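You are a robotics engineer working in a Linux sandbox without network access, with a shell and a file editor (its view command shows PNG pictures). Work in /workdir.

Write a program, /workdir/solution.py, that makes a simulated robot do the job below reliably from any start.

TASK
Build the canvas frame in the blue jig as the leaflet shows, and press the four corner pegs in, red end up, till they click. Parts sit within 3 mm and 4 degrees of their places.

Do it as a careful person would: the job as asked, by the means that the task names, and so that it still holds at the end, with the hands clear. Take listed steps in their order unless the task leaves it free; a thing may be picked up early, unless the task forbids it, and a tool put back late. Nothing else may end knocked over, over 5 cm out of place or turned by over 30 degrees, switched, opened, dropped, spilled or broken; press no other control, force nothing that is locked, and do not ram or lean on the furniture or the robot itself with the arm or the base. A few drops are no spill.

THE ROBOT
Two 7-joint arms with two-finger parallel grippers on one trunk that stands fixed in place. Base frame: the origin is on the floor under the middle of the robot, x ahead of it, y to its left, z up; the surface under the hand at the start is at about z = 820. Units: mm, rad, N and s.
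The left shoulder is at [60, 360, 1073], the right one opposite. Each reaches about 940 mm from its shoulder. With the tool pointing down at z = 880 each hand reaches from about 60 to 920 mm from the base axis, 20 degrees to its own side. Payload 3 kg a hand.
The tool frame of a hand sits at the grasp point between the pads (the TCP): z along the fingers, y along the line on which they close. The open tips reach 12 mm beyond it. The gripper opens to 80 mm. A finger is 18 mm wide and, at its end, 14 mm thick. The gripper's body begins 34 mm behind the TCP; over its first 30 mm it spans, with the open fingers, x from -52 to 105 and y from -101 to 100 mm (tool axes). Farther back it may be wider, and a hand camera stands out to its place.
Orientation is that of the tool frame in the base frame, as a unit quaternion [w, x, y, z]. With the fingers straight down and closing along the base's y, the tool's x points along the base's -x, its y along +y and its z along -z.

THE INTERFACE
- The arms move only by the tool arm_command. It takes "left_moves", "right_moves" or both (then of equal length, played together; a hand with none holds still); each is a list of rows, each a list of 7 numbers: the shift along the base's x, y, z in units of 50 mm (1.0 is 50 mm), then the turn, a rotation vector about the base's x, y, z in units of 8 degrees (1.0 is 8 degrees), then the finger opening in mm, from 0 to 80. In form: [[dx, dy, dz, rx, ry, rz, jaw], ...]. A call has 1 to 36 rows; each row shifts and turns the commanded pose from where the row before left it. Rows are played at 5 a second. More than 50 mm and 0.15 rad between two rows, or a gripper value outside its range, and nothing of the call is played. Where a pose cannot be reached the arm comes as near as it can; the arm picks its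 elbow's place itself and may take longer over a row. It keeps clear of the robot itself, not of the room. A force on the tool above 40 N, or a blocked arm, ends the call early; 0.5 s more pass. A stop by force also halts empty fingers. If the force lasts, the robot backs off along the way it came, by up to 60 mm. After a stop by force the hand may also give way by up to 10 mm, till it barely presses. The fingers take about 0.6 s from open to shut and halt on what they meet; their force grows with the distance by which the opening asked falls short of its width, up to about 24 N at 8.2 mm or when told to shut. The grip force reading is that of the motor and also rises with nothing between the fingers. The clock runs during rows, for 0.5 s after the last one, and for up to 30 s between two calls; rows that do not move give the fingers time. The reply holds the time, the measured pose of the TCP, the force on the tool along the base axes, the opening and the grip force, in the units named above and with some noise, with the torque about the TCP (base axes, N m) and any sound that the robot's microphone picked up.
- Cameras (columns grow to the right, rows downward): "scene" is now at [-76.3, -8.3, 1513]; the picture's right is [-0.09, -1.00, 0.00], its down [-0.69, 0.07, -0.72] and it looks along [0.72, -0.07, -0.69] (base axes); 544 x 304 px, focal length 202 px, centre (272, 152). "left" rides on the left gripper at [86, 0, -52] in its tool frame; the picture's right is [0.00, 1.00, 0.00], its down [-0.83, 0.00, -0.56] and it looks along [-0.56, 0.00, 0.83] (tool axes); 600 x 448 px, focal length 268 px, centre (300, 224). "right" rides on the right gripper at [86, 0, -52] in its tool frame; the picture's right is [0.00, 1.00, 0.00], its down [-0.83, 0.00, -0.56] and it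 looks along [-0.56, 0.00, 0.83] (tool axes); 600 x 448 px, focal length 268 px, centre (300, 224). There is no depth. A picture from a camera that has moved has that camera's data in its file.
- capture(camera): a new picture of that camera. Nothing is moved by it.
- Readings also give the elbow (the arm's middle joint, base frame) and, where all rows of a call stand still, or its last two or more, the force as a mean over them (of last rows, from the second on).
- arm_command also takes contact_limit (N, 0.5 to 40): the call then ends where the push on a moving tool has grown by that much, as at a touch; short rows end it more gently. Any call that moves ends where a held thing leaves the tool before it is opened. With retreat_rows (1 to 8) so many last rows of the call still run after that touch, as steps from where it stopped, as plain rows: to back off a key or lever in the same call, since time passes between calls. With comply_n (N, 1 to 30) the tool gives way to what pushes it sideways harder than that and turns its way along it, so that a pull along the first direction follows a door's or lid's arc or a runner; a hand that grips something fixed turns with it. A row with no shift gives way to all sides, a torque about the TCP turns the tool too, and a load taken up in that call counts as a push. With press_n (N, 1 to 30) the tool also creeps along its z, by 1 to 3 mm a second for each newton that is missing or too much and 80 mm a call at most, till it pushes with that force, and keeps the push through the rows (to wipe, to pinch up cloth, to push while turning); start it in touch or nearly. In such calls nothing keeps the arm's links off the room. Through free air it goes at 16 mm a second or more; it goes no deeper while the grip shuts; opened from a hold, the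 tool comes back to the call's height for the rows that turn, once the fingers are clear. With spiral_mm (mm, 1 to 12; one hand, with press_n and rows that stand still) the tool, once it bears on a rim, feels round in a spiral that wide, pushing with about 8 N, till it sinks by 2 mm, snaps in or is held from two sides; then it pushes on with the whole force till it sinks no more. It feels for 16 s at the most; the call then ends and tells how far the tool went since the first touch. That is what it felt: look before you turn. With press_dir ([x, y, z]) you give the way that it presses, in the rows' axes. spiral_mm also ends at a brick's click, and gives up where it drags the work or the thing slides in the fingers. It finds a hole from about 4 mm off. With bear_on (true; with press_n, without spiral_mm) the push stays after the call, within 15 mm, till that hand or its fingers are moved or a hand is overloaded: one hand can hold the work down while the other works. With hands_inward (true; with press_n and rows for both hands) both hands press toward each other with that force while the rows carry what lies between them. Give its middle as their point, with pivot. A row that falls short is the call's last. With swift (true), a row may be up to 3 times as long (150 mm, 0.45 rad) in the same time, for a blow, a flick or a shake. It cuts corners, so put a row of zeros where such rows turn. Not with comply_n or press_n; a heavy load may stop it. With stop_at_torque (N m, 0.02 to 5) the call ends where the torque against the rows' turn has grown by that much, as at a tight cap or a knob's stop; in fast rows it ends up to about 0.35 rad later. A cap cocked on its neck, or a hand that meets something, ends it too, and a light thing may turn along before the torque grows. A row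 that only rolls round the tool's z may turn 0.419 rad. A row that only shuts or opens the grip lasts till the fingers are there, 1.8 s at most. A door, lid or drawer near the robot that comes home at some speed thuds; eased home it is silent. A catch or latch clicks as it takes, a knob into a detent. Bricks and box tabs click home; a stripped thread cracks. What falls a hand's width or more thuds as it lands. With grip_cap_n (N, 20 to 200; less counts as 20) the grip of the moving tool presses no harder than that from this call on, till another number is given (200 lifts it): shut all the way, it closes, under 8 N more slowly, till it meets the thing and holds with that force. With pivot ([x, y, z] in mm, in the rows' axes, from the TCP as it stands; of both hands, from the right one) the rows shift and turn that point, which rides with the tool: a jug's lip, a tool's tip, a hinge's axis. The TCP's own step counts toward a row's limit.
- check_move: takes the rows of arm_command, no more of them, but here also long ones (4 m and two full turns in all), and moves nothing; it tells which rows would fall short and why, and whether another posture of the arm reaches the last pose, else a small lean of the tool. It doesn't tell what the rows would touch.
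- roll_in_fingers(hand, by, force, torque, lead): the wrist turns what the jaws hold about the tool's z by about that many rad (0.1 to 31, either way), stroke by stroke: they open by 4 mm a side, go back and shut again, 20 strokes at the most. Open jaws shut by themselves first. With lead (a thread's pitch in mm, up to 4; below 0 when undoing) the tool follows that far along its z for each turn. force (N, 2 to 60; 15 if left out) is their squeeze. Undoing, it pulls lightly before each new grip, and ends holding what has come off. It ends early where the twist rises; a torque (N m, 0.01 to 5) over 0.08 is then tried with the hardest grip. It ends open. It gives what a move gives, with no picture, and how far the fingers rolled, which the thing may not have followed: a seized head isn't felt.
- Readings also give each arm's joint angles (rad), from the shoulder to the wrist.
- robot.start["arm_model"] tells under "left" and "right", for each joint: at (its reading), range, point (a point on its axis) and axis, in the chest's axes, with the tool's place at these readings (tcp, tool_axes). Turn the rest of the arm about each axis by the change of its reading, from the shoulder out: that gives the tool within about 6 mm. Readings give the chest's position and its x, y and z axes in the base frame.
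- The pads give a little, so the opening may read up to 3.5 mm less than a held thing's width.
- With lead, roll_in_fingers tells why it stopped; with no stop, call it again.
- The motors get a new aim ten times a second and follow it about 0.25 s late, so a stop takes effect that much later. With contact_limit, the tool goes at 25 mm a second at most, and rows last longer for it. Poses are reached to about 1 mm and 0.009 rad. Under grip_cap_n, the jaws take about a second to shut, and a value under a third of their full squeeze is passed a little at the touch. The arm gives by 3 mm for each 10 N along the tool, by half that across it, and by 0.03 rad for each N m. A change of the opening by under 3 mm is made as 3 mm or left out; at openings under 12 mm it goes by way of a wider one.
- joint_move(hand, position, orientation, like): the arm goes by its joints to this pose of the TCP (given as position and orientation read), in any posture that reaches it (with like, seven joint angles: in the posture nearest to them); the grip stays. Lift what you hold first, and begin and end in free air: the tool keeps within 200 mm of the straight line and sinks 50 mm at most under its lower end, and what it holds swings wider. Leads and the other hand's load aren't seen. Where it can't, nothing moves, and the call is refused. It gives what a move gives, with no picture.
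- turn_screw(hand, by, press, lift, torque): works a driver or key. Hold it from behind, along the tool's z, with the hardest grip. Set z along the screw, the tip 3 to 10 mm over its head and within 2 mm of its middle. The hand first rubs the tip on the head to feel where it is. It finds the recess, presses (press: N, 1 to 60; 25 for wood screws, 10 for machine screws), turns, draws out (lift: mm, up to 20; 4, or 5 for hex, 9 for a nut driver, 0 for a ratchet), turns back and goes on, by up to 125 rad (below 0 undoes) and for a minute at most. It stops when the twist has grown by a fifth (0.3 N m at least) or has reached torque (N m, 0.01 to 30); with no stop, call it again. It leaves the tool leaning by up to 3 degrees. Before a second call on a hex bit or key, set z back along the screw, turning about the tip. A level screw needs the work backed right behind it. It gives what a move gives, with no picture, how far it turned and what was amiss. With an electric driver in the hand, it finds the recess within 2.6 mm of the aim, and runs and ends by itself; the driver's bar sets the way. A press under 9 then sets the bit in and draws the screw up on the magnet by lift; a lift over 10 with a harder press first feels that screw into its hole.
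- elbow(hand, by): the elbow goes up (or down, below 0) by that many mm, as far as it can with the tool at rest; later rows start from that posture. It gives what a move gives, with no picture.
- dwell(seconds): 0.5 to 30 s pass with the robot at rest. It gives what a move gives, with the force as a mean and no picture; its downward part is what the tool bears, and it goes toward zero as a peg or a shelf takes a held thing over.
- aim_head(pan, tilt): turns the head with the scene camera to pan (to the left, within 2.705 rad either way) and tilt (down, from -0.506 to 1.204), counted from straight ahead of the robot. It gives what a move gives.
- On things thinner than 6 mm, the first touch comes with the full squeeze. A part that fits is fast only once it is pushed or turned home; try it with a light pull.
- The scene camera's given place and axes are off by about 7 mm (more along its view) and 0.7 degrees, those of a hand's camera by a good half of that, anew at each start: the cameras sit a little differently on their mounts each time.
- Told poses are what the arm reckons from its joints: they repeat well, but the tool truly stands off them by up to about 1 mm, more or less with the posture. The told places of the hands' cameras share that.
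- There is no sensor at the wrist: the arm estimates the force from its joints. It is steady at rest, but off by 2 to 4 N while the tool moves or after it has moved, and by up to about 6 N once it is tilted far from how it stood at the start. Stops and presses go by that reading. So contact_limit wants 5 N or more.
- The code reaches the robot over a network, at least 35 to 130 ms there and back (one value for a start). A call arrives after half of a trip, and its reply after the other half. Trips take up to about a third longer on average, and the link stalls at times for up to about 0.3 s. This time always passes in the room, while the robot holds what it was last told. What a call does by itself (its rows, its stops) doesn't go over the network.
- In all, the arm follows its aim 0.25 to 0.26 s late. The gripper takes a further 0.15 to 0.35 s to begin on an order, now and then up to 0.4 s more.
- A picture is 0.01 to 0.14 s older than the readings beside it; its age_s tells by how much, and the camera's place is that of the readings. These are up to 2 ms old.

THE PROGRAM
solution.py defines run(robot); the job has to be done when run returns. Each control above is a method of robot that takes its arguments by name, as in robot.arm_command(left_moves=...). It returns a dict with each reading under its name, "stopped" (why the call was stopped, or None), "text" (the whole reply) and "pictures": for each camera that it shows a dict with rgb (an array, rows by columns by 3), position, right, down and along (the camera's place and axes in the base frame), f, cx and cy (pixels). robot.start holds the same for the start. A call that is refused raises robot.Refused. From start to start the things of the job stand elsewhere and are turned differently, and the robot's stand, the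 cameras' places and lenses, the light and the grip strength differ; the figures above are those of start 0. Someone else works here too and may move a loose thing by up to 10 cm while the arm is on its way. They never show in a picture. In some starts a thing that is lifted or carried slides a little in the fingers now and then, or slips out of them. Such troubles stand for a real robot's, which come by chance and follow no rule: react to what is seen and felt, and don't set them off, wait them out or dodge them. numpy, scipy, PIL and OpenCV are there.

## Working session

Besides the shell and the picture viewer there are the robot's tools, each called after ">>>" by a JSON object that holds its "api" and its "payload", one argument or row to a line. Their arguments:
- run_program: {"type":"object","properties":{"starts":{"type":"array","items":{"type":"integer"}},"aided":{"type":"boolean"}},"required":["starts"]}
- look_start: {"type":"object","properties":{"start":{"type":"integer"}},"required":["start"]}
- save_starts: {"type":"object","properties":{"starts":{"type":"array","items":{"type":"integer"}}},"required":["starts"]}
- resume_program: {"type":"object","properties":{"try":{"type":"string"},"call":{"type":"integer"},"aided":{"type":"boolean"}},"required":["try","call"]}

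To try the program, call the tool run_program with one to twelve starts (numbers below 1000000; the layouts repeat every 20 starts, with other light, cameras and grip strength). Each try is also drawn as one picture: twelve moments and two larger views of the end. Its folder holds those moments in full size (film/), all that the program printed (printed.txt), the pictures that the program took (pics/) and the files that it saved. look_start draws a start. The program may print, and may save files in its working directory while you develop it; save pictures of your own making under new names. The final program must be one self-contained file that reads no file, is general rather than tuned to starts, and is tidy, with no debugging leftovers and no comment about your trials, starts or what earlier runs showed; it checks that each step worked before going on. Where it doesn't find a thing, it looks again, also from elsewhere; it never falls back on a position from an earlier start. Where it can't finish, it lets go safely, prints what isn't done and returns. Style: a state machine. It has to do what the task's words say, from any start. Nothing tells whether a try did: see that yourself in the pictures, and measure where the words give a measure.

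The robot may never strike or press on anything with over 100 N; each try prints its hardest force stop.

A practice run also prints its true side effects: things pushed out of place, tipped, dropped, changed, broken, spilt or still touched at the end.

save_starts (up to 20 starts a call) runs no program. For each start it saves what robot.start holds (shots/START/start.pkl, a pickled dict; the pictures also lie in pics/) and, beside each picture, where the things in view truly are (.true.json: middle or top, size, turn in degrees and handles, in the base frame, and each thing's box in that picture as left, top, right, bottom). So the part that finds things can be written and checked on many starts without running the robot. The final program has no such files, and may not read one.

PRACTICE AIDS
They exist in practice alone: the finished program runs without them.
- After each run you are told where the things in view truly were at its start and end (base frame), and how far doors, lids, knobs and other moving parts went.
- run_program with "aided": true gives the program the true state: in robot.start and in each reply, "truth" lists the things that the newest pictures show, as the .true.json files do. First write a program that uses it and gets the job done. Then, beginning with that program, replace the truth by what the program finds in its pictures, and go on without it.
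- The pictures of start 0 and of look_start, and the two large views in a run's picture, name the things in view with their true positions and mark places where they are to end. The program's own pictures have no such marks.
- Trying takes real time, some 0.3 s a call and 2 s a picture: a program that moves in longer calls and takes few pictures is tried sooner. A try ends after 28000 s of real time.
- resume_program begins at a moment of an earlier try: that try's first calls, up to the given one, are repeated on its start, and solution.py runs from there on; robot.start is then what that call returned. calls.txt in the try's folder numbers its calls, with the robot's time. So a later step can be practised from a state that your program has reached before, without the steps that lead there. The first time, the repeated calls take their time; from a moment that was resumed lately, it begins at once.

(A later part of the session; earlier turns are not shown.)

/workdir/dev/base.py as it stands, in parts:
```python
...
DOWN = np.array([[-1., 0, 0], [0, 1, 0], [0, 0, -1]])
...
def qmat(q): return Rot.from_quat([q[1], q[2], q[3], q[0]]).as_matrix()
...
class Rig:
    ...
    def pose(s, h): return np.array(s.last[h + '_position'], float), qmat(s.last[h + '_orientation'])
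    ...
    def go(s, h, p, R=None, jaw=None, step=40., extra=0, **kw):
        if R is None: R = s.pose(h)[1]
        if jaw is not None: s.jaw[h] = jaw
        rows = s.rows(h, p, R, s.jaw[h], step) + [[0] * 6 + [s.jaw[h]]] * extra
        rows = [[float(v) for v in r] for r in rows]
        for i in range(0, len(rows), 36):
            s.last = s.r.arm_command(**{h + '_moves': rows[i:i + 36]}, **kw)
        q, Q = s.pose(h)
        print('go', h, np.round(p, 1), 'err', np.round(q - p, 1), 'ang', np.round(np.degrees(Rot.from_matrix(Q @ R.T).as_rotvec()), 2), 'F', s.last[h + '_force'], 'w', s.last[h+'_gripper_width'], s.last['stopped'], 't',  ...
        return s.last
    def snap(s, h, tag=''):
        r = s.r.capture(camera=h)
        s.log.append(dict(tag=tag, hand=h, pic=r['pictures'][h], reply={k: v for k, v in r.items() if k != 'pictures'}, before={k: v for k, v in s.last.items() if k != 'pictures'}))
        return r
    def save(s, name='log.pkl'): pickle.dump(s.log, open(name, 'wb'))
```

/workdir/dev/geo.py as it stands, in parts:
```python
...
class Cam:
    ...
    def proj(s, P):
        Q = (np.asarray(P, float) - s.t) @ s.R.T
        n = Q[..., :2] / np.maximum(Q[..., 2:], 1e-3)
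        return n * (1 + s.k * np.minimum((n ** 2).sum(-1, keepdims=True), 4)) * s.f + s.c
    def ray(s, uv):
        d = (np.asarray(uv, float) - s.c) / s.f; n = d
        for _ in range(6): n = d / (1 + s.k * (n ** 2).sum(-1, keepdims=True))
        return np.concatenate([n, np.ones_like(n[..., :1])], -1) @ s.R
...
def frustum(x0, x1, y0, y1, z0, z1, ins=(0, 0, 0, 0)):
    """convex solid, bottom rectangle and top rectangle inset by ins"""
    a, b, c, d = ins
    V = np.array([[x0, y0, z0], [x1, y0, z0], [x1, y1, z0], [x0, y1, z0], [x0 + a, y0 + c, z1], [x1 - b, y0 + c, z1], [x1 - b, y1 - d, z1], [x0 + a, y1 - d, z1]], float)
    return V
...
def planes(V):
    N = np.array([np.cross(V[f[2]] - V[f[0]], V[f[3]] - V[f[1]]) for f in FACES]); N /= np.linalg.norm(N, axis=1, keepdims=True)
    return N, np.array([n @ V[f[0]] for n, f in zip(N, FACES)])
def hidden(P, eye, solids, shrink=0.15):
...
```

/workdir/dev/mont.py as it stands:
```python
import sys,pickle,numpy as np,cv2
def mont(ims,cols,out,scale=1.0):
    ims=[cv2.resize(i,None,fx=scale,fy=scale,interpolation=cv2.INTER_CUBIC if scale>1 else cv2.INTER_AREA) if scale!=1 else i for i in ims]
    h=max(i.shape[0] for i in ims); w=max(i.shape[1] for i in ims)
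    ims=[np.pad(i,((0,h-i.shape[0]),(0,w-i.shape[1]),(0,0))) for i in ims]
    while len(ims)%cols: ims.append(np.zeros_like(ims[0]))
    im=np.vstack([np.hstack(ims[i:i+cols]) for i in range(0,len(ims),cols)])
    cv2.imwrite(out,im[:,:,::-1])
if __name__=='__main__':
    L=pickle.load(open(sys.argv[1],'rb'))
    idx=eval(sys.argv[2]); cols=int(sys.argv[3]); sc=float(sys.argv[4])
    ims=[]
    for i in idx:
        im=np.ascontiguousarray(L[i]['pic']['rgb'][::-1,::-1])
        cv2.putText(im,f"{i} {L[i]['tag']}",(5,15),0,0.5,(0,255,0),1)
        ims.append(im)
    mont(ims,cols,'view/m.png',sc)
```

View /workdir/view/m.png

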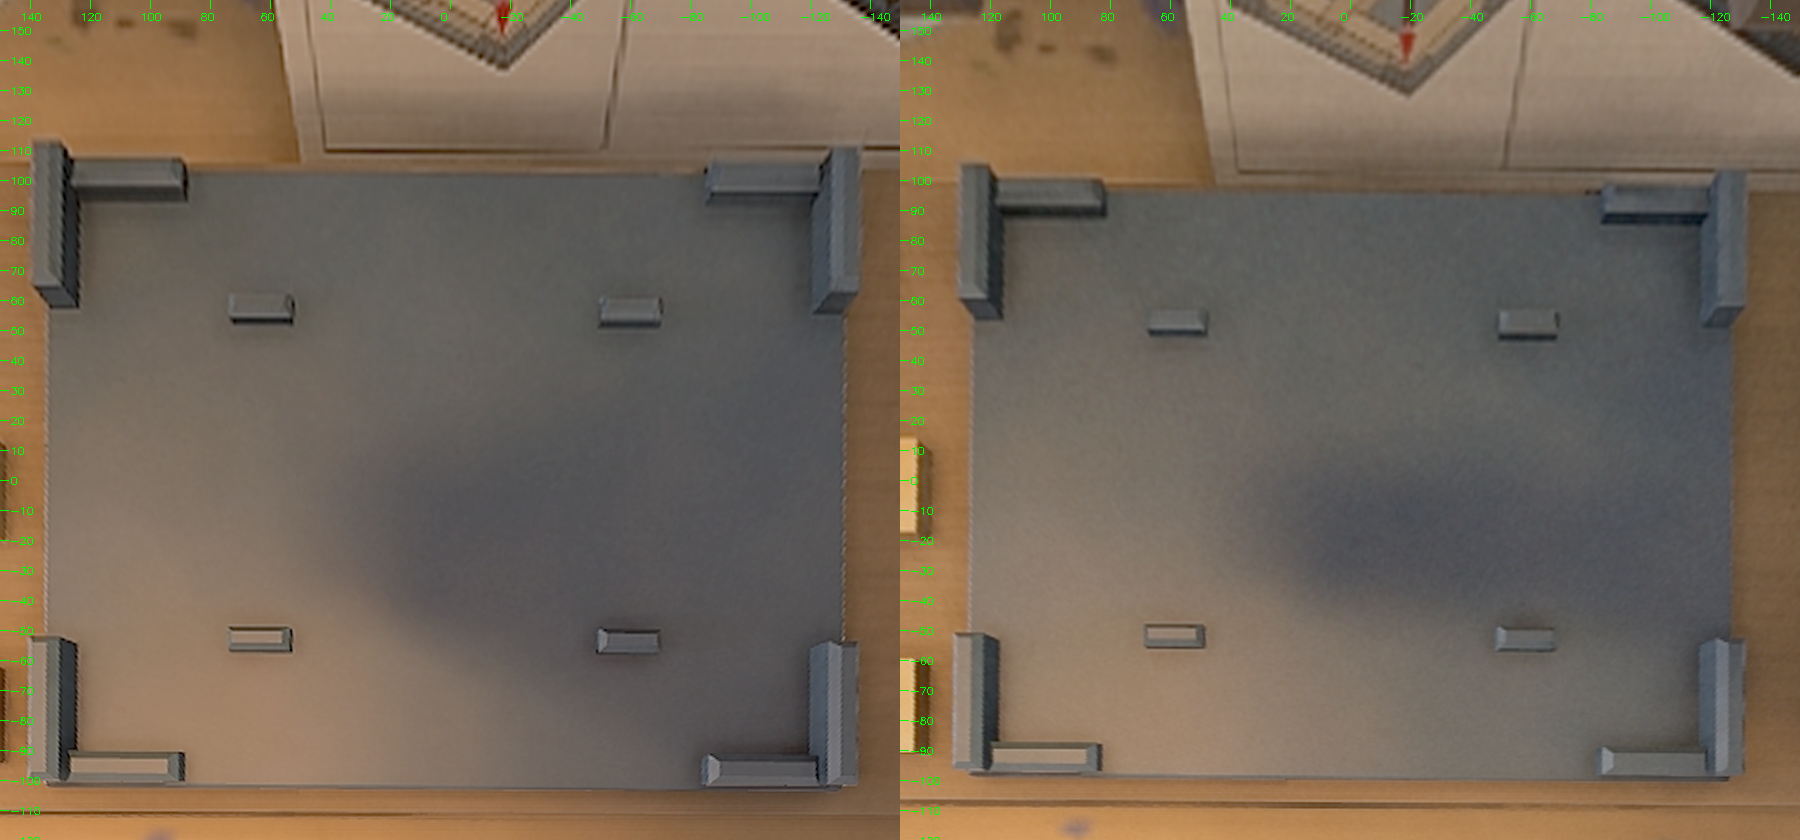

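```bash
cd /workdir; cat > dev/measure.py <<'EOF'
import sys; sys.path.insert(0,'/workdir/dev')
from geo import *
from mont import mont
L=pickle.load(open(sys.argv[1],'rb')); J=np.array(eval(sys.argv[2]),float)
P0=dict(t=5,sf_in=120.8,sf_out=130.5,sf_x0=55,sf_x1=100,sf_top=19,sf_ch=2.5,sf_cv=3,lf_in=90.8,lf_out=99,lf_y0=84,lf_y1=120.8,lf_top=14,lf_ch=2,lf_cv=3,tb_in=50.5,tb_out=57.3,tb_y0=50,tb_y1=70,tb_top=11,tb_ch=2,tb_cv=2,
   lap=9,n0=13.6,n1=87.4,lch=1.5,lcv=3,sh=57.4,hl=104,hs=74,hr=6.5,hrs=6.5,pr=4.5,pz=28,rk_x=12,rk_y=100,rk_t=9)
def chamf(x0,x1,y0,y1,z0,z1,cv,ins):
    return [frustum(x0,x1,y0,y1,z0,z1-cv),frustum(x0,x1,y0,y1,z1-cv,z1,ins)]
def model(p,withjig=True):
    S=[];C=[]
    def add(vs,off,sx=1,sy=1):
        for V in vs:
            V=V*[sx,sy,1]
            if sx*sy<0: V=V[[0,3,2,1,4,7,6,5]]
            S.append(V+J+off+[0,0,846])
    add([frustum(-102,102,-132,132,0,p['t'])],[0,0,0])
    for sx in(1,-1):
        for sy in(1,-1):
            add(chamf(p['sf_x0'],p['sf_x1'],p['sf_in'],p['sf_out'],p['t'],p['sf_top'],p['sf_cv'],[p['sf_ch']]*4),[0,0,0],sx,sy)
            add(chamf(p['lf_in'],p['lf_out'],p['lf_y0'],p['lf_y1'],p['t'],p['lf_top'],p['lf_cv'],[p['lf_ch']]*4),[0,0,0],sx,sy)
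            add(chamf(p['tb_in'],p['tb_out'],p['tb_y0'],p['tb_y1'],p['t'],p['tb_top'],p['tb_cv'],[p['tb_ch']]*4),[0,0,0],sx,sy)
    for x in(-78,-3):
        o=np.array([x,268,0])
        add([frustum(-16,16,-120,120,0,p['lap'])],o)
        for sy in(1,-1):
            add(chamf(-16,16,p['n0'],p['n1'],p['lap'],18,p['lcv'],[0,0,p['lch'],p['lch']]),o,1,sy)
            C.append((J+o+[0,sy*p['hl'],846+p['lap']],p['hr']))
    for y,w in((-190,16),(-265,13),(-340,16)):
        o=np.array([0,y,0])
        add([frustum(-90,90,-w,w,p['lap'],18),frustum(-p['sh'],p['sh'],-w,w,0,p['lap'])],o)
        if w==16:
            for sx in(1,-1): C.append((J+o+[sx*p['hs'],0,864],p['hrs']))
    for y in(189,241,293,345): C.append((J+[80,y,846+p['pz']],p['pr']))
    add([frustum(-p['rk_x'],p['rk_x'],-p['rk_y'],p['rk_y'],0,p['rk_t'])],[80,267,0])
    return S,C
EDG=[(4,5),(5,6),(6,7),(7,4),(0,4),(1,5),(2,6),(3,7),(0,1),(1,2),(2,3),(3,0)]
def samples(p,spec=None):
    S,C=model(p)
    V=np.array(S)
    if spec is None:
        spec=[]
        for i,v in enumerate(S):
            for a,b in EDG:
                l=np.linalg.norm(v[a]-v[b])
                if l<5: continue
                n=max(1,int((l-3)/3))
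                for t in (1.5+(np.arange(n)+.5)/n*(l-3))/l: spec.append((i,a,b,t))
        spec=np.array(spec)
    i,a,b=spec[:,:3].astype(int).T; t=spec[:,3:]
    P=V[i,a]*(1-t)+V[i,b]*t; T=V[i,b]-V[i,a]
    an=np.arange(24)*np.pi/12
    u=np.stack([np.cos(an),np.sin(an),0*an],1); w=np.stack([-np.sin(an),np.cos(an),0*an],1)
    P=np.vstack([P]+[c+r*u for c,r in C]); T=np.vstack([T]+[w for c in C])
    return P,T/np.linalg.norm(T,axis=1,keepdims=True),spec,S
def prep(im):
    return gaussian_filter(np.sqrt(im.astype(np.float32)/255+.01)*255,(0.6,0.6,0))
def search(I,uv,n,rng):
    s=np.arange(-rng-1,rng+1.01,0.25); tg=np.stack([-n[:,1],n[:,0]],1)
    prof=0
    for o in(-1,0,1):
        Q=uv[:,None]+n[:,None]*s[None,:,None]+o*tg[:,None]
        prof=prof+cv2.remap(I,Q[...,0].astype(np.float32),Q[...,1].astype(np.float32),cv2.INTER_CUBIC)/3
    g=np.linalg.norm(prof[:,4:]-prof[:,:-4],axis=2); ss=s[2:-2]
    pk=(g[:,1:-1]>=g[:,:-2])&(g[:,1:-1]>g[:,2:])
    sc=np.where(pk,g[:,1:-1]*np.exp(-.5*(ss[1:-1]/rng*1.2)**2),0); k=sc.argmax(1)+1; r=np.arange(len(k))
    a,b,c=g[r,k-1],g[r,k],g[r,k+1]
    return ss[k]+.25*.5*(a-c)/np.minimum(a-2*b+c,-1e-6),np.where(sc.max(1)>0,b,0)
fing=np.zeros((448,600),bool); fing[305:,:]=True; fing[305:,205:395]=False; fing[425:]=True
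IM=[prep(l['pic']['rgb']) for l in L]
cal={'left':np.zeros(10),'right':np.zeros(10)}
p=dict(P0)
def fit(rng,free,ncal,sel=None,perview=False):
    P,T,spec,S=samples(p); sol=[planes(v) for v in S]; obs=[]
    for i,l in enumerate(L):
        c=Cam(l['pic'],cal[l['hand']]); uv=c.proj(P)
        ok=((P-c.t)@c.R[2]>30)&(uv[:,0]>8)&(uv[:,0]<592)&(uv[:,1]>8)&(uv[:,1]<440)&(np.linalg.norm(P-c.t,axis=1)<400)
        if sel is not None: ok&=sel(P)
        k=np.where(ok)[0]; k=k[~fing[uv[k,1].astype(int),uv[k,0].astype(int)]]; k=k[~hidden(P[k],c.t,sol)]
        if len(k)==0: obs.append(None); continue
        tg=c.proj(P[k]+T[k]*.1)-uv[k]; tg/=np.linalg.norm(tg,axis=1,keepdims=True); n=np.stack([tg[:,1],-tg[:,0]],1)
        d,g=search(IM[i],uv[k],n,rng); good=g>5
        obs.append((k[good],(uv[k]+n*d[:,None])[good],n[good],np.minimum(g[good]/20,1)))
    def res(x,split=False):
        q=dict(p); q.update(zip(free,x[20:])); PP=samples(q,spec)[0] if free else P; out=[]
        for l,o in zip(L,obs):
            if o is None: out.append(np.zeros(0)); continue
            c=Cam(l['pic'],x[:10] if l['hand']=='left' else x[10:20])
            out.append(((c.proj(PP[o[0]])-o[1])*o[2]).sum(1)*o[3])
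        if split: return out
        w=np.r_[[.1]*ncal,[300]*(10-ncal)]
        return np.concatenate(out+[x[:10]*w,x[10:20]*w,(x[20:]-[p[k] for k in free])*.3])
    r=least_squares(res,np.r_[cal['left'],cal['right'],[p[k] for k in free]],loss='soft_l1' if rng>3 else 'cauchy',f_scale=rng/6,max_nfev=8)
    cal['left'],cal['right']=r.x[:10],r.x[10:20]; p.update(zip(free,r.x[20:]))
    print(rng,'med',np.round(np.median(np.abs(r.fun)),3),np.round(cal['left'],2),np.round(cal['right'],2),flush=True)
    return obs,res(r.x,True)
np.set_printoptions(suppress=True,linewidth=200)
top=lambda P:(np.abs(P[:,1]-J[1])>140)&(P[:,2]>854)|(np.abs(P[:,2]-846-p['t'])<.01)&((np.abs(P[:,0]-J[0])>101.9)|(np.abs(P[:,1]-J[1])>131.9))
for rng in(12,10,8,6,4,3): fit(rng,[],6,top)
for rng in(2.5,2,2,1.5,1.5,1.2): fit(rng,list(P0),6)
print({k:round(v,2) for k,v in p.items()})
for rng in(1.5,1.2,1.2): obs,rs=fit(rng,list(P0),10)
print({k:round(v,2) for k,v in p.items()})
print([round(float(np.median(np.abs(r))),2) for r in rs if len(r)])
pickle.dump((cal,p),open('dev/cal4.pkl','wb'))
ims=[]
P,T,spec,S=samples(p)
for i in(3,6,10,18):
    s=3; im=cv2.resize((255*(L[i]['pic']['rgb']/255.)**.6).astype(np.uint8),None,fx=s,fy=s,interpolation=cv2.INTER_CUBIC)
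    c=Cam(L[i]['pic'],cal[L[i]['hand']]); k=np.where(((P-c.t)@c.R[2]>30)&~hidden(P,c.t,[planes(v) for v in S]))[0]
    for u,v in (c.proj(P[k])+.5)*s-.5:
        if 0<u<2000 and 0<v<2000: cv2.circle(im,(int(round(u)),int(round(v))),1,(0,255,0),-1)
    cv2.imwrite(f'view/o{i}.png',im[::-1,::-1,::-1])
EOF
time python3 dev/measure.py runs/003_start4/log.pkl "[571,-100,0]"
```

```text
12 med 1.309 [-0.   -0.03  0.52 -1.15 -1.08  3.58 -0.29  0.02  0.05  0.  ] [ 0.44 -0.03  1.15  0.68  0.58 -3.91 -0.53  0.02  0.    0.  ]
10 med 1.018 [ 0.08 -0.07  0.6  -1.54 -1.58  4.43 -0.36  0.   -0.01  0.  ] [-0.03 -0.02  1.25  0.81  2.07 -5.91 -0.06 -0.19  0.    0.  ]
8 med 0.918 [ 0.06 -0.06  0.61 -1.49 -1.63  4.44 -0.3  -0.01 -0.    0.  ] [ 0.01 -0.05  1.28  0.83  2.16 -5.94 -0.22 -0.01  0.    0.  ]
6 med 0.832 [ 0.01 -0.08  0.61 -1.51 -1.57  4.15 -0.09 -0.03 -0.    0.  ] [ 0.01 -0.08  1.27  0.83  2.15 -5.71 -0.3  -0.    0.    0.  ]
4 med 0.699 [ 0.07 -0.11  0.62 -1.53 -1.65  4.26 -0.21 -0.01 -0.    0.  ] [ 0.05 -0.12  1.26  0.77  2.1  -5.52 -0.39 -0.    0.    0.  ]
3 med 0.562 [ 0.11 -0.12  0.59 -1.47 -1.65  4.15 -0.24 -0.09 -0.    0.  ] [ 0.1  -0.19  1.16  0.63  2.08 -4.87 -0.79 -0.    0.    0.  ]
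2.5 med 0.379 [ 0.1  -0.15  0.58 -1.5  -1.6   3.9  -0.19 -0.03  0.    0.  ] [ 0.22 -0.25  1.13  0.49  1.81 -4.86 -0.56 -0.35  0.    0.  ]
2 med 0.333 [ 0.07 -0.15  0.57 -1.46 -1.52  3.72 -0.11 -0.   -0.    0.  ] [ 0.24 -0.28  1.13  0.42  1.82 -4.72 -0.56 -0.43  0.    0.  ]
2 med 0.325 [ 0.06 -0.15  0.56 -1.47 -1.51  3.7  -0.11  0.   -0.    0.  ] [ 0.25 -0.28  1.13  0.41  1.82 -4.72 -0.55 -0.43  0.    0.  ]
1.5 med 0.303 [ 0.06 -0.15  0.56 -1.47 -1.49  3.65 -0.08  0.   -0.    0.  ] [ 0.27 -0.29  1.13  0.39  1.8  -4.73 -0.52 -0.46  0.    0.  ]
1.5 med 0.301 [ 0.06 -0.15  0.56 -1.47 -1.5   3.65 -0.08  0.   -0.    0.  ] [ 0.27 -0.29  1.13  0.39  1.8  -4.73 -0.51 -0.46  0.    0.  ]
1.2 med 0.281 [ 0.05 -0.14  0.55 -1.47 -1.48  3.6  -0.05  0.   -0.    0.  ] [ 0.29 -0.31  1.13  0.36  1.8  -4.81 -0.45 -0.48  0.    0.  ]
{'t': np.float64(5.57), 'sf_in': np.float64(120.59), 'sf_out': np.float64(130.28), 'sf_x0': np.float64(55.08), 'sf_x1': np.float64(100.08), 'sf_top': np.float64(18.99), 'sf_ch': np.float64(2.5), 'sf_cv': np.float64(2.58), 'lf_in': np.float64(90.6), 'lf_out': np.float64(100.07), 'lf_y0': np.float64(85.0), 'lf_y1': np.float64(120.19), 'lf_top': np.float64(14.34), 'lf_ch': np.float64(2.4), 'lf_cv': np.float64(2.61), 'tb_in': np.float64(50.53), 'tb_out': np.float64(57.28), 'tb_y0': np.float64(50.39), 'tb_y1': np.float64(69.96), 'tb_top': np.float64(12.34), 'tb_ch': np.float64(1.61), 'tb_cv': np.float64(2.85), 'lap': np.float64(8.9), 'n0': np.float64(13.63), 'n1': np.float64(87.31), 'lch': np.float64(-0.0), 'lcv': np.float64(0.07), 'sh': np.float64(57.57), 'hl': np.float64(103.89), 'hs': np.float64(73.73), 'hr': np.float64(6.29), 'hrs': np.float64(5.9), 'pr': np.float64(4.36), 'pz': np.float64(28.61), 'rk_x': np.float64(13.93), 'rk_y': np.float64(101.77), 'rk_t': np.float64(9.22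)}
1.5 med 0.299 [ 0.14 -0.12  0.56 -1.49 -1.46  3.57 -0.05 -0.02 -0.13  0.28] [ 0.53 -0.43  1.12  0.58  1.91 -5.17 -0.34 -0.49  0.65  0.82]
1.2 med 0.28 [ 0.13 -0.1   0.56 -1.5  -1.45  3.54 -0.04 -0.02 -0.17  0.25] [ 0.58 -0.45  1.11  0.57  1.94 -5.27 -0.28 -0.52  0.7   0.97]
1.2 med 0.278 [ 0.13 -0.1   0.56 -1.5  -1.46  3.55 -0.05 -0.01 -0.17  0.24] [ 0.61 -0.45  1.11  0.56  1.96 -5.32 -0.27 -0.53  0.7   1.06]
{'t': np.float64(5.62), 'sf_in': np.float64(120.57), 'sf_out': np.float64(130.28), 'sf_x0': np.float64(55.07), 'sf_x1': np.float64(100.07), 'sf_top': np.float64(18.97), 'sf_ch': np.float64(2.54), 'sf_cv': np.float64(2.51), 'lf_in': np.float64(90.59), 'lf_out': np.float64(100.07), 'lf_y0': np.float64(85.03), 'lf_y1': np.float64(120.42), 'lf_top': np.float64(14.34), 'lf_ch': np.float64(2.41), 'lf_cv': np.float64(2.56), 'tb_in': np.float64(50.44), 'tb_out': np.float64(57.28), 'tb_y0': np.float64(50.56), 'tb_y1': np.float64(69.99), 'tb_top': np.float64(12.26), 'tb_ch': np.float64(1.64), 'tb_cv': np.float64(2.66), 'lap': np.float64(8.9), 'n0': np.float64(13.63), 'n1': np.float64(87.28), 'lch': np.float64(-0.0), 'lcv': np.float64(0.07), 'sh': np.float64(57.64), 'hl': np.float64(103.88), 'hs': np.float64(73.83), 'hr': np.float64(6.29), 'hrs': np.float64(5.94), 'pr': np.float64(4.36), 'pz': np.float64(28.64), 'rk_x': np.float64(13.95), 'rk_y': np.float64(101.73), 'rk_t': np.float64(9.22)}
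[0.38, 0.2, 0.26, 0.17, 0.21, 0.45, 0.31, 0.61, 0.26, 0.26, 0.23, 0.29, 0.36, 0.26, 0.25, 0.32, 0.26, 0.39, 0.3, 0.3, 0.29, 0.26, 0.4]
real	0m38.702s
user	0m53.436s
sys	0m0.890s
```

```bash
cd /workdir; python3 -c "
import cv2,numpy as np
a=cv2.imread('view/o10.png')[450:1344,:]; cv2.imwrite('view/m.png',a)"
```

```text
(no output)
```

View /workdir/view/m.png

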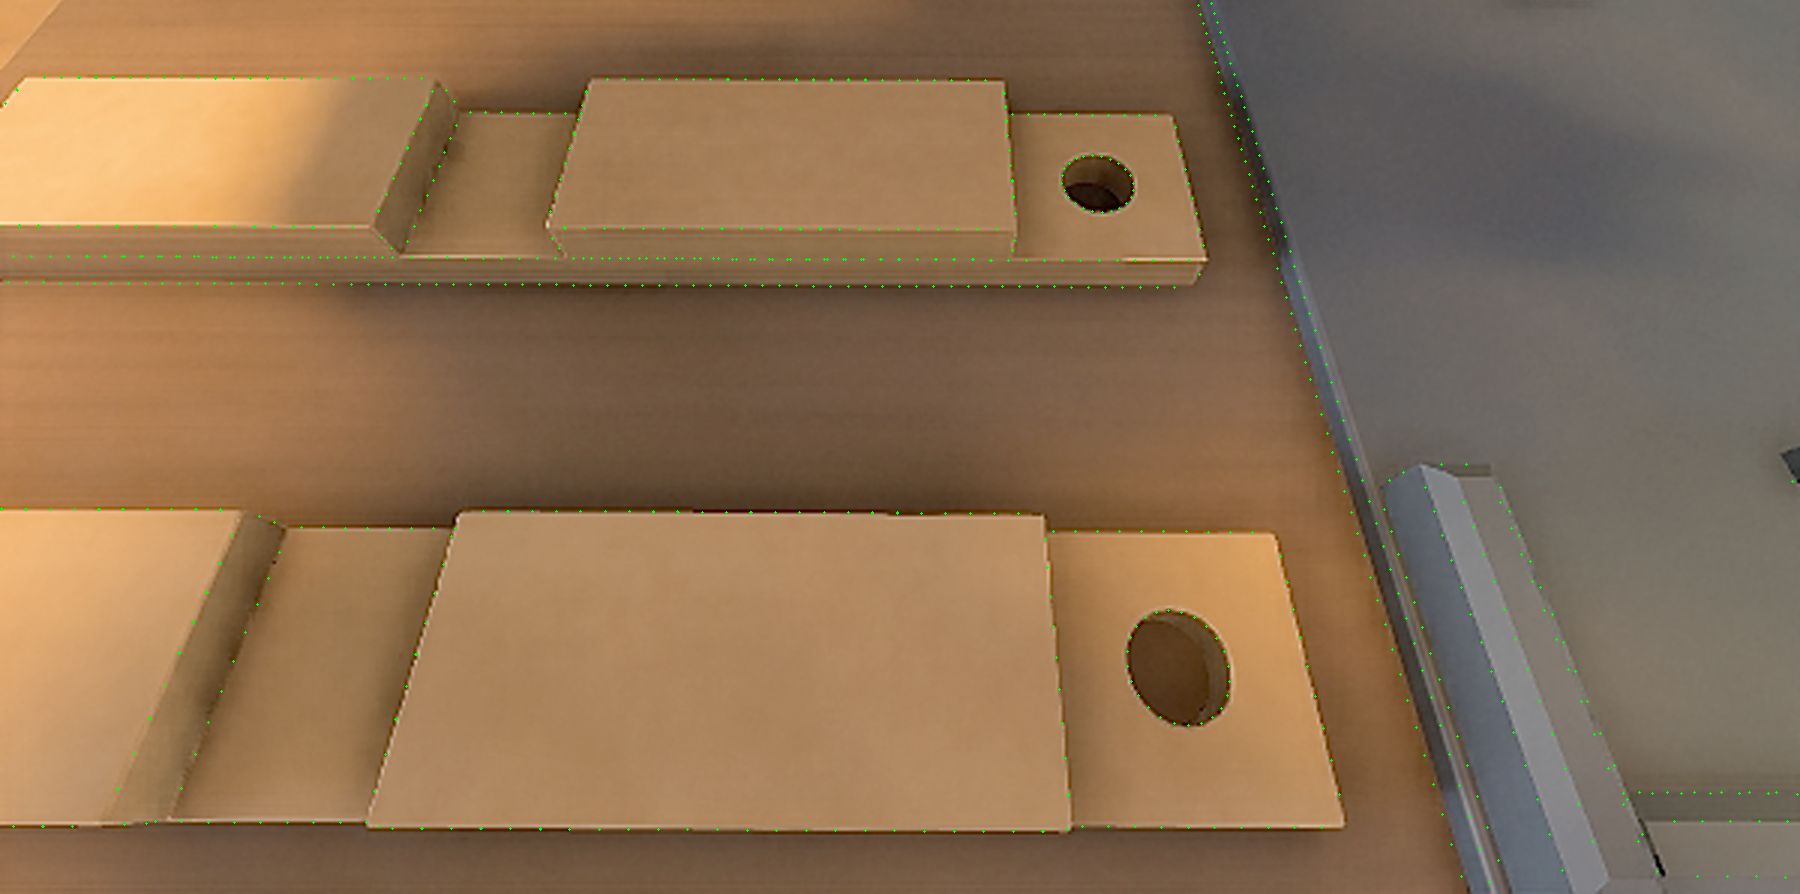

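```bash
cd /workdir; python3 - <<'EOF'
import sys; sys.path.insert(0,'/workdir/dev')
from geo import *
from mont import mont
np.set_printoptions(suppress=True,linewidth=200,precision=2)
L=pickle.load(open('runs/003_start4/log.pkl','rb')); cal,p=pickle.load(open('dev/cal4.pkl','rb'))
J=np.array([571,-100,0.])
sift=cv2.SIFT_create(contrastThreshold=0.01)
def feats(i):
    g=cv2.resize(cv2.cvtColor(L[i]['pic']['rgb'],cv2.COLOR_RGB2GRAY),None,fx=2,fy=2,interpolation=cv2.INTER_CUBIC)
    k,d=sift.detectAndCompute(g,None); return np.array([(np.array(x.pt)+.5)/2-.5 for x in k]),d
F={i:feats(i) for i in (0,1,2,13,14,16,20,22,15)}
pts=[]
for a in F:
  for b in F:
    if a>=b: continue
    m=[x for x,y in cv2.BFMatcher().knnMatch(F[a][1],F[b][1],k=2) if x.distance<.7*y.distance]
    ca,cb=Cam(L[a]['pic'],cal[L[a]['hand']]),Cam(L[b]['pic'],cal[L[b]['hand']])
    for x in m:
        r1=ca.ray(F[a][0][x.queryIdx]); r2=cb.ray(F[b][0][x.trainIdx])
        if np.dot(r1,r2)/np.linalg.norm(r1)/np.linalg.norm(r2)>np.cos(.2): continue
        t=np.linalg.lstsq(np.stack([r1,-r2],1),cb.t-ca.t,rcond=None)[0]
        p1,p2=ca.t+t[0]*r1,cb.t+t[1]*r2
        if np.linalg.norm(p1-p2)<1 and t.min()>60: pts.append((p1+p2)/2-J)
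pts=np.array(pts); k=(pts[:,0]>120)&(pts[:,0]<260)&(pts[:,1]<45)&(pts[:,1]>-350)&(pts[:,2]>840)
q=pts[k]; r=least_squares(lambda x:q[:,0]-(x[0]+x[1]*(q[:,1]+156)+x[2]*(q[:,2]-820)),[130,0,.27],loss='cauchy',f_scale=1)
print(len(q),r.x,np.median(np.abs(r.fun)),np.degrees(np.arctan(r.x[1:])))
x=r.x
def rect(pic,cal):
    c=Cam(pic,cal)
    Z,Y=np.meshgrid(np.arange(1120,810,-.5),np.arange(80,-390,-.5),indexing='ij')
    X=x[0]+x[1]*(Y+156)+x[2]*(Z-820)
    uv=c.proj(np.stack([X,Y,Z],-1)+J).astype(np.float32)
    return (255*(cv2.remap(pic['rgb'],uv[...,0],uv[...,1],cv2.INTER_CUBIC)/255.)**.6).astype(np.uint8)
mont([rect(L[i]['pic'],cal[L[i]['hand']]) for i in (0,14)],2,'view/m.png')
EOF
```

```text
670 [126.37  -0.02   0.37] 0.9679558731988891 [-1.08 20.08]
```

View /workdir/view/m.png

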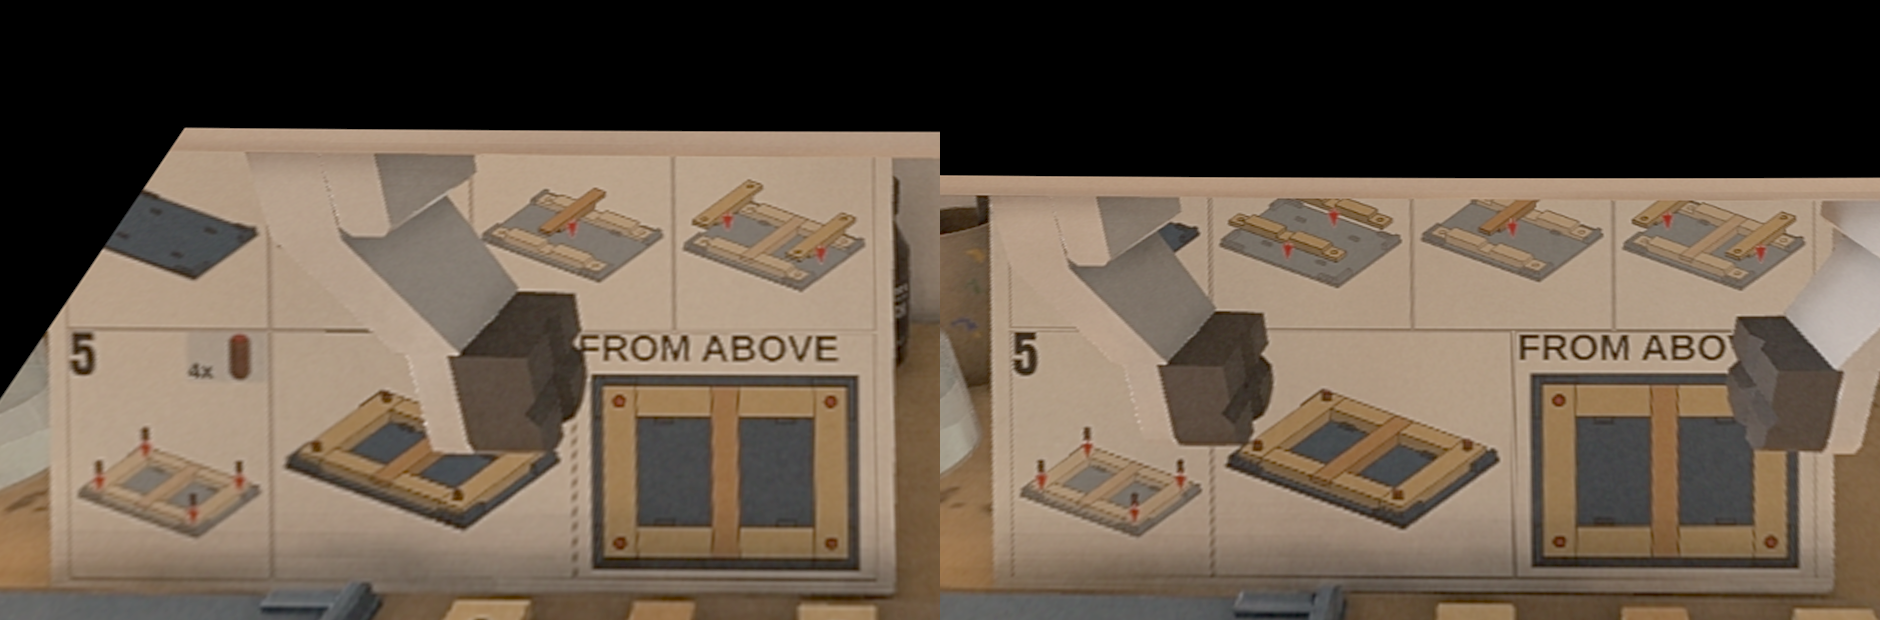

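```bash
cd /workdir; python3 - <<'EOF'
import sys; sys.path.insert(0,'/workdir/dev')
from geo import *
from base import qmat
np.set_printoptions(suppress=True,linewidth=200,precision=2)
L=pickle.load(open('runs/003_start4/log.pkl','rb'))
for l in L:
    h=l['hand'];b=l['before'];p=l['pic']
    R=qmat(b[h+'_orientation']);C=np.array([p['right'],p['down'],p['along']])
    print(h,R.T@(p['position']-b[h+'_position']),np.degrees(Rot.from_matrix(R.T@C.T).as_rotvec()),p['age_s'], np.round(C@R,4)[2])
print(L[0]['reply'])
EOF
cat > dev/e2.py <<'EOF'
def run(robot):
    g = Rig(robot)
    J = [t for t in robot.start['truth'] if t['name'] == 'squaring jig'][0]['centre']
    J = np.array([J[0], J[1], 0.])
    def parts(r): print('   ', [(t['name'][:6], [v for v in (np.array(t['centre']) - J).astype(int).tolist()], t['yaw'], t['tilt']) for t in r['truth'] if any(w in t['name'] for w in ('bar', 'brace', 'peg', 'leaf', 'jig'))])
    def fine(h, p, R=DOWN):
        for i in range(3):
            g.go(h, p, R)
            if np.abs(g.pose(h)[0] - p).max() < .25: break
    def snd():
        print('      ', [l for l in g.last['text'].split('\n') if not l.startswith(('left_', 'right_', 'chest', 'time', 'left joints', 'right joints'))], g.last['left_grip_force'], g.last['right_grip_force'])
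    g.go('right', [450, -480, 1050], DOWN)
    for src, dst in (((-3, 268), (74, 0)), ((-78, 268), (-74, 0))):
        s = J + (src[0], src[1] + 50.45, 0); d = J + (dst[0], dst[1] + 50.45, 0)
        g.go('left', s + (0, 0, 920), DOWN, 80); parts(g.snap('left', 'pre'))
        fine('left', s + (0, 0, 885)); parts(g.snap('left', 'pre2'))
        g.go('left', s + (0, 0, 868.5), DOWN, step=5, contact_limit=8)
        g.go('left', s + (0, 0, 868.5), DOWN, 0, extra=2); snd()
        g.go('left', s + (0, 0, 920), DOWN); parts(g.snap('left', 'held'))
        g.go('left', d + (0, 0, 920), DOWN); snd()
        fine('left', d + (0, 0, 892)); parts(g.snap('left', 'over'))
        g.go('left', d + (0, 0, 872), DOWN, step=3, contact_limit=8); snd()
        parts(g.snap('left', 'down'))
        g.go('left', g.pose('left')[0], DOWN, 80, extra=2)
        g.go('left', d + (0, 0, 950), DOWN); parts(g.snap('left', 'after'))
    g.go('left', J + (-50, 350, 1050), DOWN)
    for src, dst in (((0, -265), (0, 0)), ((0, -190), (0, 104)), ((0, -340), (0, -104))):
        s = J + (src[0], src[1], 0); d = J + (dst[0], dst[1], 0)
        g.go('right', s + (0, 0, 920), DOWN, 55); parts(g.snap('right', 'pre'))
        fine('right', s + (0, 0, 885))
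        g.go('right', s + (0, 0, 863), DOWN, step=5, contact_limit=8)
        g.go('right', s + (0, 0, 863), DOWN, 0, extra=2); snd()
        g.go('right', s + (0, 0, 920), DOWN); parts(g.snap('right', 'held'))
        g.go('right', d + (0, 0, 920), DOWN); snd()
        fine('right', d + (0, 0, 885)); parts(g.snap('right', 'over'))
        g.go('right', d + (0, 0, 866), DOWN, step=3, contact_limit=8); snd()
        parts(g.snap('right', 'down'))
        g.go('right', g.pose('right')[0], DOWN, 45, extra=2)
        g.go('right', d + (0, 0, 950), DOWN); parts(g.snap('right', 'after'))
    g.go('right', [450, -480, 1050], DOWN)
    for k, (src, dst) in enumerate((((80, 189), (74, 104)), ((80, 241), (-74, -104)), ((80, 293), (-74, 104)))):
        s = J + (src[0], src[1], 0); d = J + (dst[0], dst[1], 0)
        g.go('left', s + (0, 0, 930), DOWN, 30); parts(g.snap('left', 'pre'))
        fine('left', s + (0, 0, 895))
        z = (872, 876, 878)[k]
        g.go('left', s + (0, 0, z), DOWN, step=5, contact_limit=8)
        g.go('left', s + (0, 0, z), DOWN, 0, extra=2); snd()
        g.go('left', s + (0, 0, 930), DOWN); parts(g.snap('left', 'held'))
        g.go('left', d + (0, 0, 930), DOWN); snd()
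        fine('left', d + (0, 0, z + 28)); parts(g.snap('left', 'over'))
        g.go('left', d + (0, 0, z + 4), DOWN, step=3, contact_limit=6); snd()
        parts(g.snap('left', 'down'))
        if k == 2:
            g.go('left', d + (0, 0, z - 2), DOWN, step=1, contact_limit=20); snd()
            parts(g.snap('left', 'pushed'))
        g.go('left', g.pose('left')[0], DOWN, 30, extra=2)
        g.go('left', d + (0, 0, 915), DOWN); parts(g.snap('left', 'after'))
        g.go('left', d + (0, 0, 915), DOWN, 0, extra=2); g.snap('left', 'shut')
        g.go('left', d + (0, 0, 885), DOWN, step=3, contact_limit=6); snd()
        for i in range(8):
            g.go('left', g.pose('left')[0] - (0, 0, 1.5), DOWN, extra=2); snd()
            if abs(g.last['left_force'][2]) > 28: break
        g.go('left', d + (0, 0, 930), DOWN); parts(g.snap('left', 'after'))
    g.save()
EOF
cat dev/base.py dev/e2.py | sed "s/, list(s.last.get('pictures', {})), s.last\[h+'_joint angles'\])/)/" > solution.py
```

```text
right [ 85.    -1.03 -52.37] [-26.78 -26.72  87.19] 0.073 [-0.56  0.    0.83]
left [ 86.     0.31 -53.2 ] [-26.8  -26.73  87.08] 0.083 [-0.56  0.    0.83]
left [ 85.9   0.5 -52.9] [-26.91 -26.66  87.14] 0.08 [-0.56  0.    0.83]
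left [ 86.    0.1 -52.8] [-26.91 -26.71  87.1 ] 0.075 [-0.56  0.    0.83]
left [ 86.11   0.4  -53.43] [-26.97 -26.77  87.1 ] 0.08 [-0.56  0.    0.83]
left [ 86.53   0.38 -52.92] [-26.64 -26.71  87.01] 0.082 [-0.56 -0.    0.83]
left [ 86.53   0.43 -52.92] [-26.68 -26.78  87.11] 0.076 [-0.56 -0.    0.83]
left [ 86.28   0.73 -53.07] [-26.52 -26.67  87.1 ] 0.1 [-0.56 -0.    0.83]
left [ 86.73   0.48 -53.03] [-26.81 -26.73  87.1 ] 0.095 [-0.56  0.    0.83]
left [ 85.7   0.  -53.2] [-26.8  -26.69  87.1 ] 0.093 [-0.56  0.    0.83]
left [ 86.11  -0.07 -53.03] [-26.93 -26.75  87.03] 0.074 [-0.56  0.    0.83]
left [ 85.8   -0.07 -52.97] [-26.93 -26.75  87.02] 0.099 [-0.56  0.    0.83]
left [ 85.91   0.4  -52.76] [-26.92 -26.76  87.08] 0.071 [-0.56  0.    0.83]
left [ 85.69   0.62 -52.85] [-26.85 -26.56  87.12] 0.098 [-0.56  0.    0.83]
right [ 85.1  -0.9 -52.2] [-26.86 -26.67  87.12] 0.087 [-0.56  0.    0.83]
right [ 85.5   -0.9  -52.03] [-26.94 -26.74  87.08] 0.082 [-0.56  0.    0.83]
right [ 85.2  -1.  -52.2] [-26.85 -26.68  87.16] 0.086 [-0.56  0.    0.83]
right [ 87.77  -1.27 -51.97] [-26.91 -26.87  87.19] 0.075 [-0.56 -0.    0.83]
right [ 87.14  -1.08 -52.02] [-26.83 -26.92  87.  ] 0.076 [-0.56 -0.    0.83]
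right [ 88.    -1.5  -52.11] [-27.03 -26.89  87.12] 0.1 [-0.57  0.    0.82]
right [ 84.99  -0.84 -52.07] [-26.95 -26.65  87.09] 0.092 [-0.56  0.    0.83]
right [ 85.49  -0.84 -52.17] [-26.89 -26.7   87.05] 0.086 [-0.56  0.    0.83]
right [ 85.01  -0.96 -52.16] [-26.91 -26.8   87.09] 0.101 [-0.56  0.    0.83]
{'stopped': None, 'text': 'taken', 'taken': '', 'truth': [{'name': 'squaring jig', 'centre': [571.0, -100.0, 855.0], 'size': [264.0, 204.0, 19.0], 'yaw': -90.0, 'tilt': 0, 'foot_top_z': [846.0, 865.0]}, {'name': 'long frame bar', 'centre': [493.0, 168.0, 855.0], 'size': [240.0, 32.0, 18.0], 'yaw': -90.0, 'tilt': 0, 'foot_top_z': [846.0, 864.0]}, {'name': 'short frame bar', 'centre': [571.0, -290.0, 855.0], 'size': [180.0, 32.0, 18.0], 'yaw': 0.0, 'tilt': 0, 'foot_top_z': [846.0, 864.0]}, {'name': 'long frame bar', 'centre': [568.0, 168.0, 855.0], 'size': [240.0, 32.0, 18.0], 'yaw': -90.0, 'tilt': 0, 'foot_top_z': [846.0, 864.0]}, {'name': 'short frame bar', 'centre': [571.0, -440.0, 855.0], 'size': [180.0, 32.0, 18.0], 'yaw': 0.0, 'tilt': 0, 'foot_top_z': [846.0, 864.0]}, {'name': 'cross brace', 'centre': [571.0, -365.0, 855.0], 'size': [180.0, 26.0, 18.0], 'yaw': 0.0, 'tilt': 0, 'foot_top_z': [846.0, 864.0]}, {'name': 'corner peg', 'centre': [651.0, 245.0, 860.0], 'size': [12.0, 12.0, 28.0], 'yaw': -90.0, 'tilt': 0, 'foot_top_z': [846.0, 874.0]}, {'name': 'corner peg', 'centre': [651.0, 193.0, 860.0], 'size': [12.0, 12.0, 28.0], 'yaw': -90.0, 'tilt': 0, 'foot_top_z': [846.0, 874.0]}, {'name': 'corner peg', 'centre': [651.0, 141.0, 860.0], 'size': [12.0, 12.0, 28.0], 'yaw': -90.0, 'tilt': 0, 'foot_top_z': [846.0, 874.0]}, {'name': 'corner peg', 'centre': [651.0, 89.0, 860.0], 'size': [12.0, 12.0, 28.0], 'yaw': -90.0, 'tilt': 0, 'foot_top_z': [846.0, 874.0]}, {'name':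 'sponge', 'centre': [523.0, -575.0, 838.0], 'corners': [[545.0, -524.0, 833.0], [486.0, -534.0, 843.0], [501.0, -626.0, 833.0], [560.0, -617.0, 844.0]], 'top_z': 855.0}, {'name': 'tube cap', 'centre': [584.0, 321.0, 841.0], 'size': [19.0, 19.0, 14.0], 'yaw': 91.0, 'tilt': 81, 'foot_top_z': [831.0, 852.0]}, {'name': 'tube cap', 'centre': [536.0, 321.0, 841.0], 'size': [19.0, 19.0, 14.0], 'yaw': 91.0, 'tilt': 81, 'foot_top_z': [831.0, 852.0]}, {'name': 'tube cap', 'centre': [488.0, 321.0, 841.0], 'size': [19.0, 19.0, 14.0], 'yaw': 91.0, 'tilt': 81, 'foot_top_z': [831.0, 852.0]}, {'name': 'muller', 'centre': [723.0, 285.0, 872.0], 'size': [70.0, 70.0, 104.0], 'yaw': -90.0, 'tilt': 0, 'foot_top_z': [820.0, 924.0]}, {'name': 'glaze cup', 'centre': [793.0, 195.0, 863.0], 'size': [76.0, 76.0, 85.0], 'yaw': -90.0, 'tilt': 0, 'foot_top_z': [820.0, 905.0]}]}
```

>>> {"api": "run_program", "payload": {
  "starts": [4],
  "aided": true
}}

```text
start 4: the program ran to its end; ended at 203 s after 196 calls; force stops 0; side effects: none; picture: runs/004_start4/film.png
truly, at the start (base frame, mm): squaring jig middle [571.0, -100.0, 855.0], turned -90.0 degrees; long frame bar middle [493.0, 168.0, 855.0], turned -90.0 degrees; short frame bar middle [571.0, -290.0, 855.0], turned 0.0 degrees; long frame bar middle [568.0, 168.0, 855.0], turned -90.0 degrees; short frame bar middle [571.0, -440.0, 855.0], turned 0.0 degrees; cross brace middle [571.0, -365.0, 855.0], turned 0.0 degrees; corner peg middle [651.0, 245.0, 860.0], turned -90.0 degrees; corner peg middle [651.0, 193.0, 860.0], turned -90.0 degrees; corner peg middle [651.0, 141.0, 860.0], turned -90.0 degrees; corner peg middle [651.0, 89.0, 860.0], turned -90.0 degrees; canvas frame leaflet middle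 [772.0, -256.0, 963.0], turned -89.0 degrees; tube cap middle [584.0, 321.0, 841.0], turned 91.0 degrees; tube cap middle [536.0, 321.0, 841.0], turned 91.0 degrees; tube cap middle [488.0, 321.0, 841.0], turned 91.0 degrees; muller middle [723.0, 285.0, 872.0], turned -90.0 degrees; frame parts board middle [571.0, -100.0, 837.0], turned -90.0 degrees
truly, at the end (base frame, mm): squaring jig middle [571.0, -100.0, 855.0], turned -90.0 degrees; long frame bar middle [497.0, -101.0, 861.0], turned -90.0 degrees; short frame bar middle [571.0, 3.0, 861.0], turned 0.0 degrees; long frame bar middle [645.0, -100.0, 861.0], turned -90.0 degrees; short frame bar middle [571.0, -204.0, 861.0], turned 0.0 degrees; cross brace middle [572.0, -100.0, 861.0], turned 1.0 degrees; corner peg middle [651.0, 245.0, 860.0], turned -90.0 degrees; corner peg middle [497.0, 3.0, 866.0], turned -91.0 degrees; corner peg middle [497.0, -205.0, 866.0], turned -90.0 degrees; corner peg middle [645.0, 4.0, 866.0], turned -90.0 degrees; frame parts board middle [571.0, -100.0, 837.0], turned -90.0 degrees; type board middle [584.0, 85.0, 725.0], turned 0.0 degrees; sponge middle [523.0, -575.0, 838.0]; rinsing jar middle [793.0, 85.0, 870.0], turned -90.0 degrees; paint rag middle [521.0, -698.0, 821.0], its own corners [[453.0, -624.0, 821.0], [449.0, -762.0, 821.0], [587.0, -770.0, 821.0], [590.0, -632.0, 821.0]], 100% lying open; glaze cup middle [793.0, 195.0, 863.0], turned -90.0 degrees
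truly, parts that move: hair dryer power switch turns from 0 (shut) to 50 (open) degrees: -0 at the start, -0 to -0 on the way, -0 at the end; studio bench spare tubes drawer slides from 0 (shut) to 523 (open) mm: 0 at the start, 0 to 0 on the way, 0 at the end; brush washer start button slides from 0 (shut) to 4 (open) mm: -0 at the start, -0 to -0 on the way, -0 at the end
  0.46 -0.11] F [-2.1, -0.1, -1.0] w 29.5 None t 188.4
    [('squari', [0, 0, 855], -90.0, 0), ('long f', [-74, -1, 861], -90.0, 0), ('short ', [0, 103, 861], 0.0, 0), ('long f', [74, 0, 861], -90.0, 0), ('short ', [0, -104, 861], 0.0, 0), ('cross ', [1, 0, 861], 1.0, 0), ('corner', [80, 345, 860], -90.0, 0), ('corner', [-74, 103, 866], -91.0, 2), ('corner', [74, 104, 866], -90.0, 0), ('canvas', [201, -156, 963], -89.0, 0)]
go left [497.   4. 915.] err [ 0.2 -0.2  0.8] ang [ 0.34 -0.11 -0.11] F [0.0, 0.8, -1.0] w 0.0 None t 189.8
go left [497.   4. 885.] err [ 0.3 -0.7  7.6] ang [-0.11 -0.23 -0.11] F [-1.6, -0.1, 0.6] w 0.0 stopped in row 10 (left hand): the force on the tool changed by as much as was asked; the commanded pose now lies on the row's line, as far along as the tool got t 192.5
       ["stopped in row 10 (left hand): the force on the tool changed by as much as was asked; the commanded pose now lies on the row's line, as far along as the tool got"] 27.6 0.2
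go left [497.3   3.3 891.1] err [0.2 0.  1.4] ang [-0.11 -0.34 -0.11] F [-1.4, 0.1, 3.2] w 0.0 None t 193.7
       [] 27.7 0.1
go left [497.5   3.3 891. ] err [ 0.1 -0.2  1.3] ang [0.11 0.69 0.23] F [-1.9, 0.3, 7.2] w 0.0 None t 195.0
       [] 27.1 0.1
go left [497.6   3.1 890.8] err [-0.2 -0.1  1.6] ang [-0.11 -0.34  0.23] F [-3.5, 2.3, 10.6] w 0.0 None t 196.2
       [] 26.6 0.0
go left [497.4   3.  890.9] err [-0.2  0.   1.2] ang [ 0.11  0.34 -0.34] F [-4.9, 3.1, 12.5] w 0.0 None t 197.4
       [] 27.1 0.0
go left [497.2   3.  890.6] err [-0.2 -0.2  1.6] ang [ 0.23 -0.23  0.23] F [-6.3, 4.2, 15.4] w 0.0 None t 198.6
       [] 26.6 0.1
go left [497.    2.8 890.7] err [0.1 0.2 1.4] ang [-0.34 -0.34 -0.11] F [-6.5, 3.4, 19.2] w 0.0 None t 199.8
       [] 27.4 0.0
go left [497.1   3.  890.6] err [0.  0.  1.3] ang [-0.23  0.23 -0.23] F [-6.0, 2.5, 21.5] w 0.0 None t 201.0
       [] 27.5 0.1
go left [497.1   3.  890.4] err [ 0.1 -0.1  1.5] ang [0.11 0.23 0.23] F [-6.1, 3.7, 24.4] w 0.0 None t 202.2
       [] 27.2 0.1
go left [497.   4. 930.] err [ -0.3   0.4 -10.9] ang [ 0.34 -0.34 -0.23] F [-1.1, 0.8, -0.9] w 0.0 None t 203.3
    [('squari', [0, 0, 855], -90.0, 0), ('long f', [-74, -1, 861], -90.0, 0), ('short ', [0, 103, 861], 0.0, 0), ('long f', [74, 0, 861], -90.0, 0), ('short ', [0, -104, 861], 0.0, 0), ('cross ', [1, 0, 861], 1.0, 0), ('corner', [80, 345, 860], -90.0, 0), ('corner', [-74, 103, 866], -91.0, 0), ('corner', [74, 104, 866], -90.0, 0), ('canvas', [201, -156, 963], -89.0, 0)]
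```

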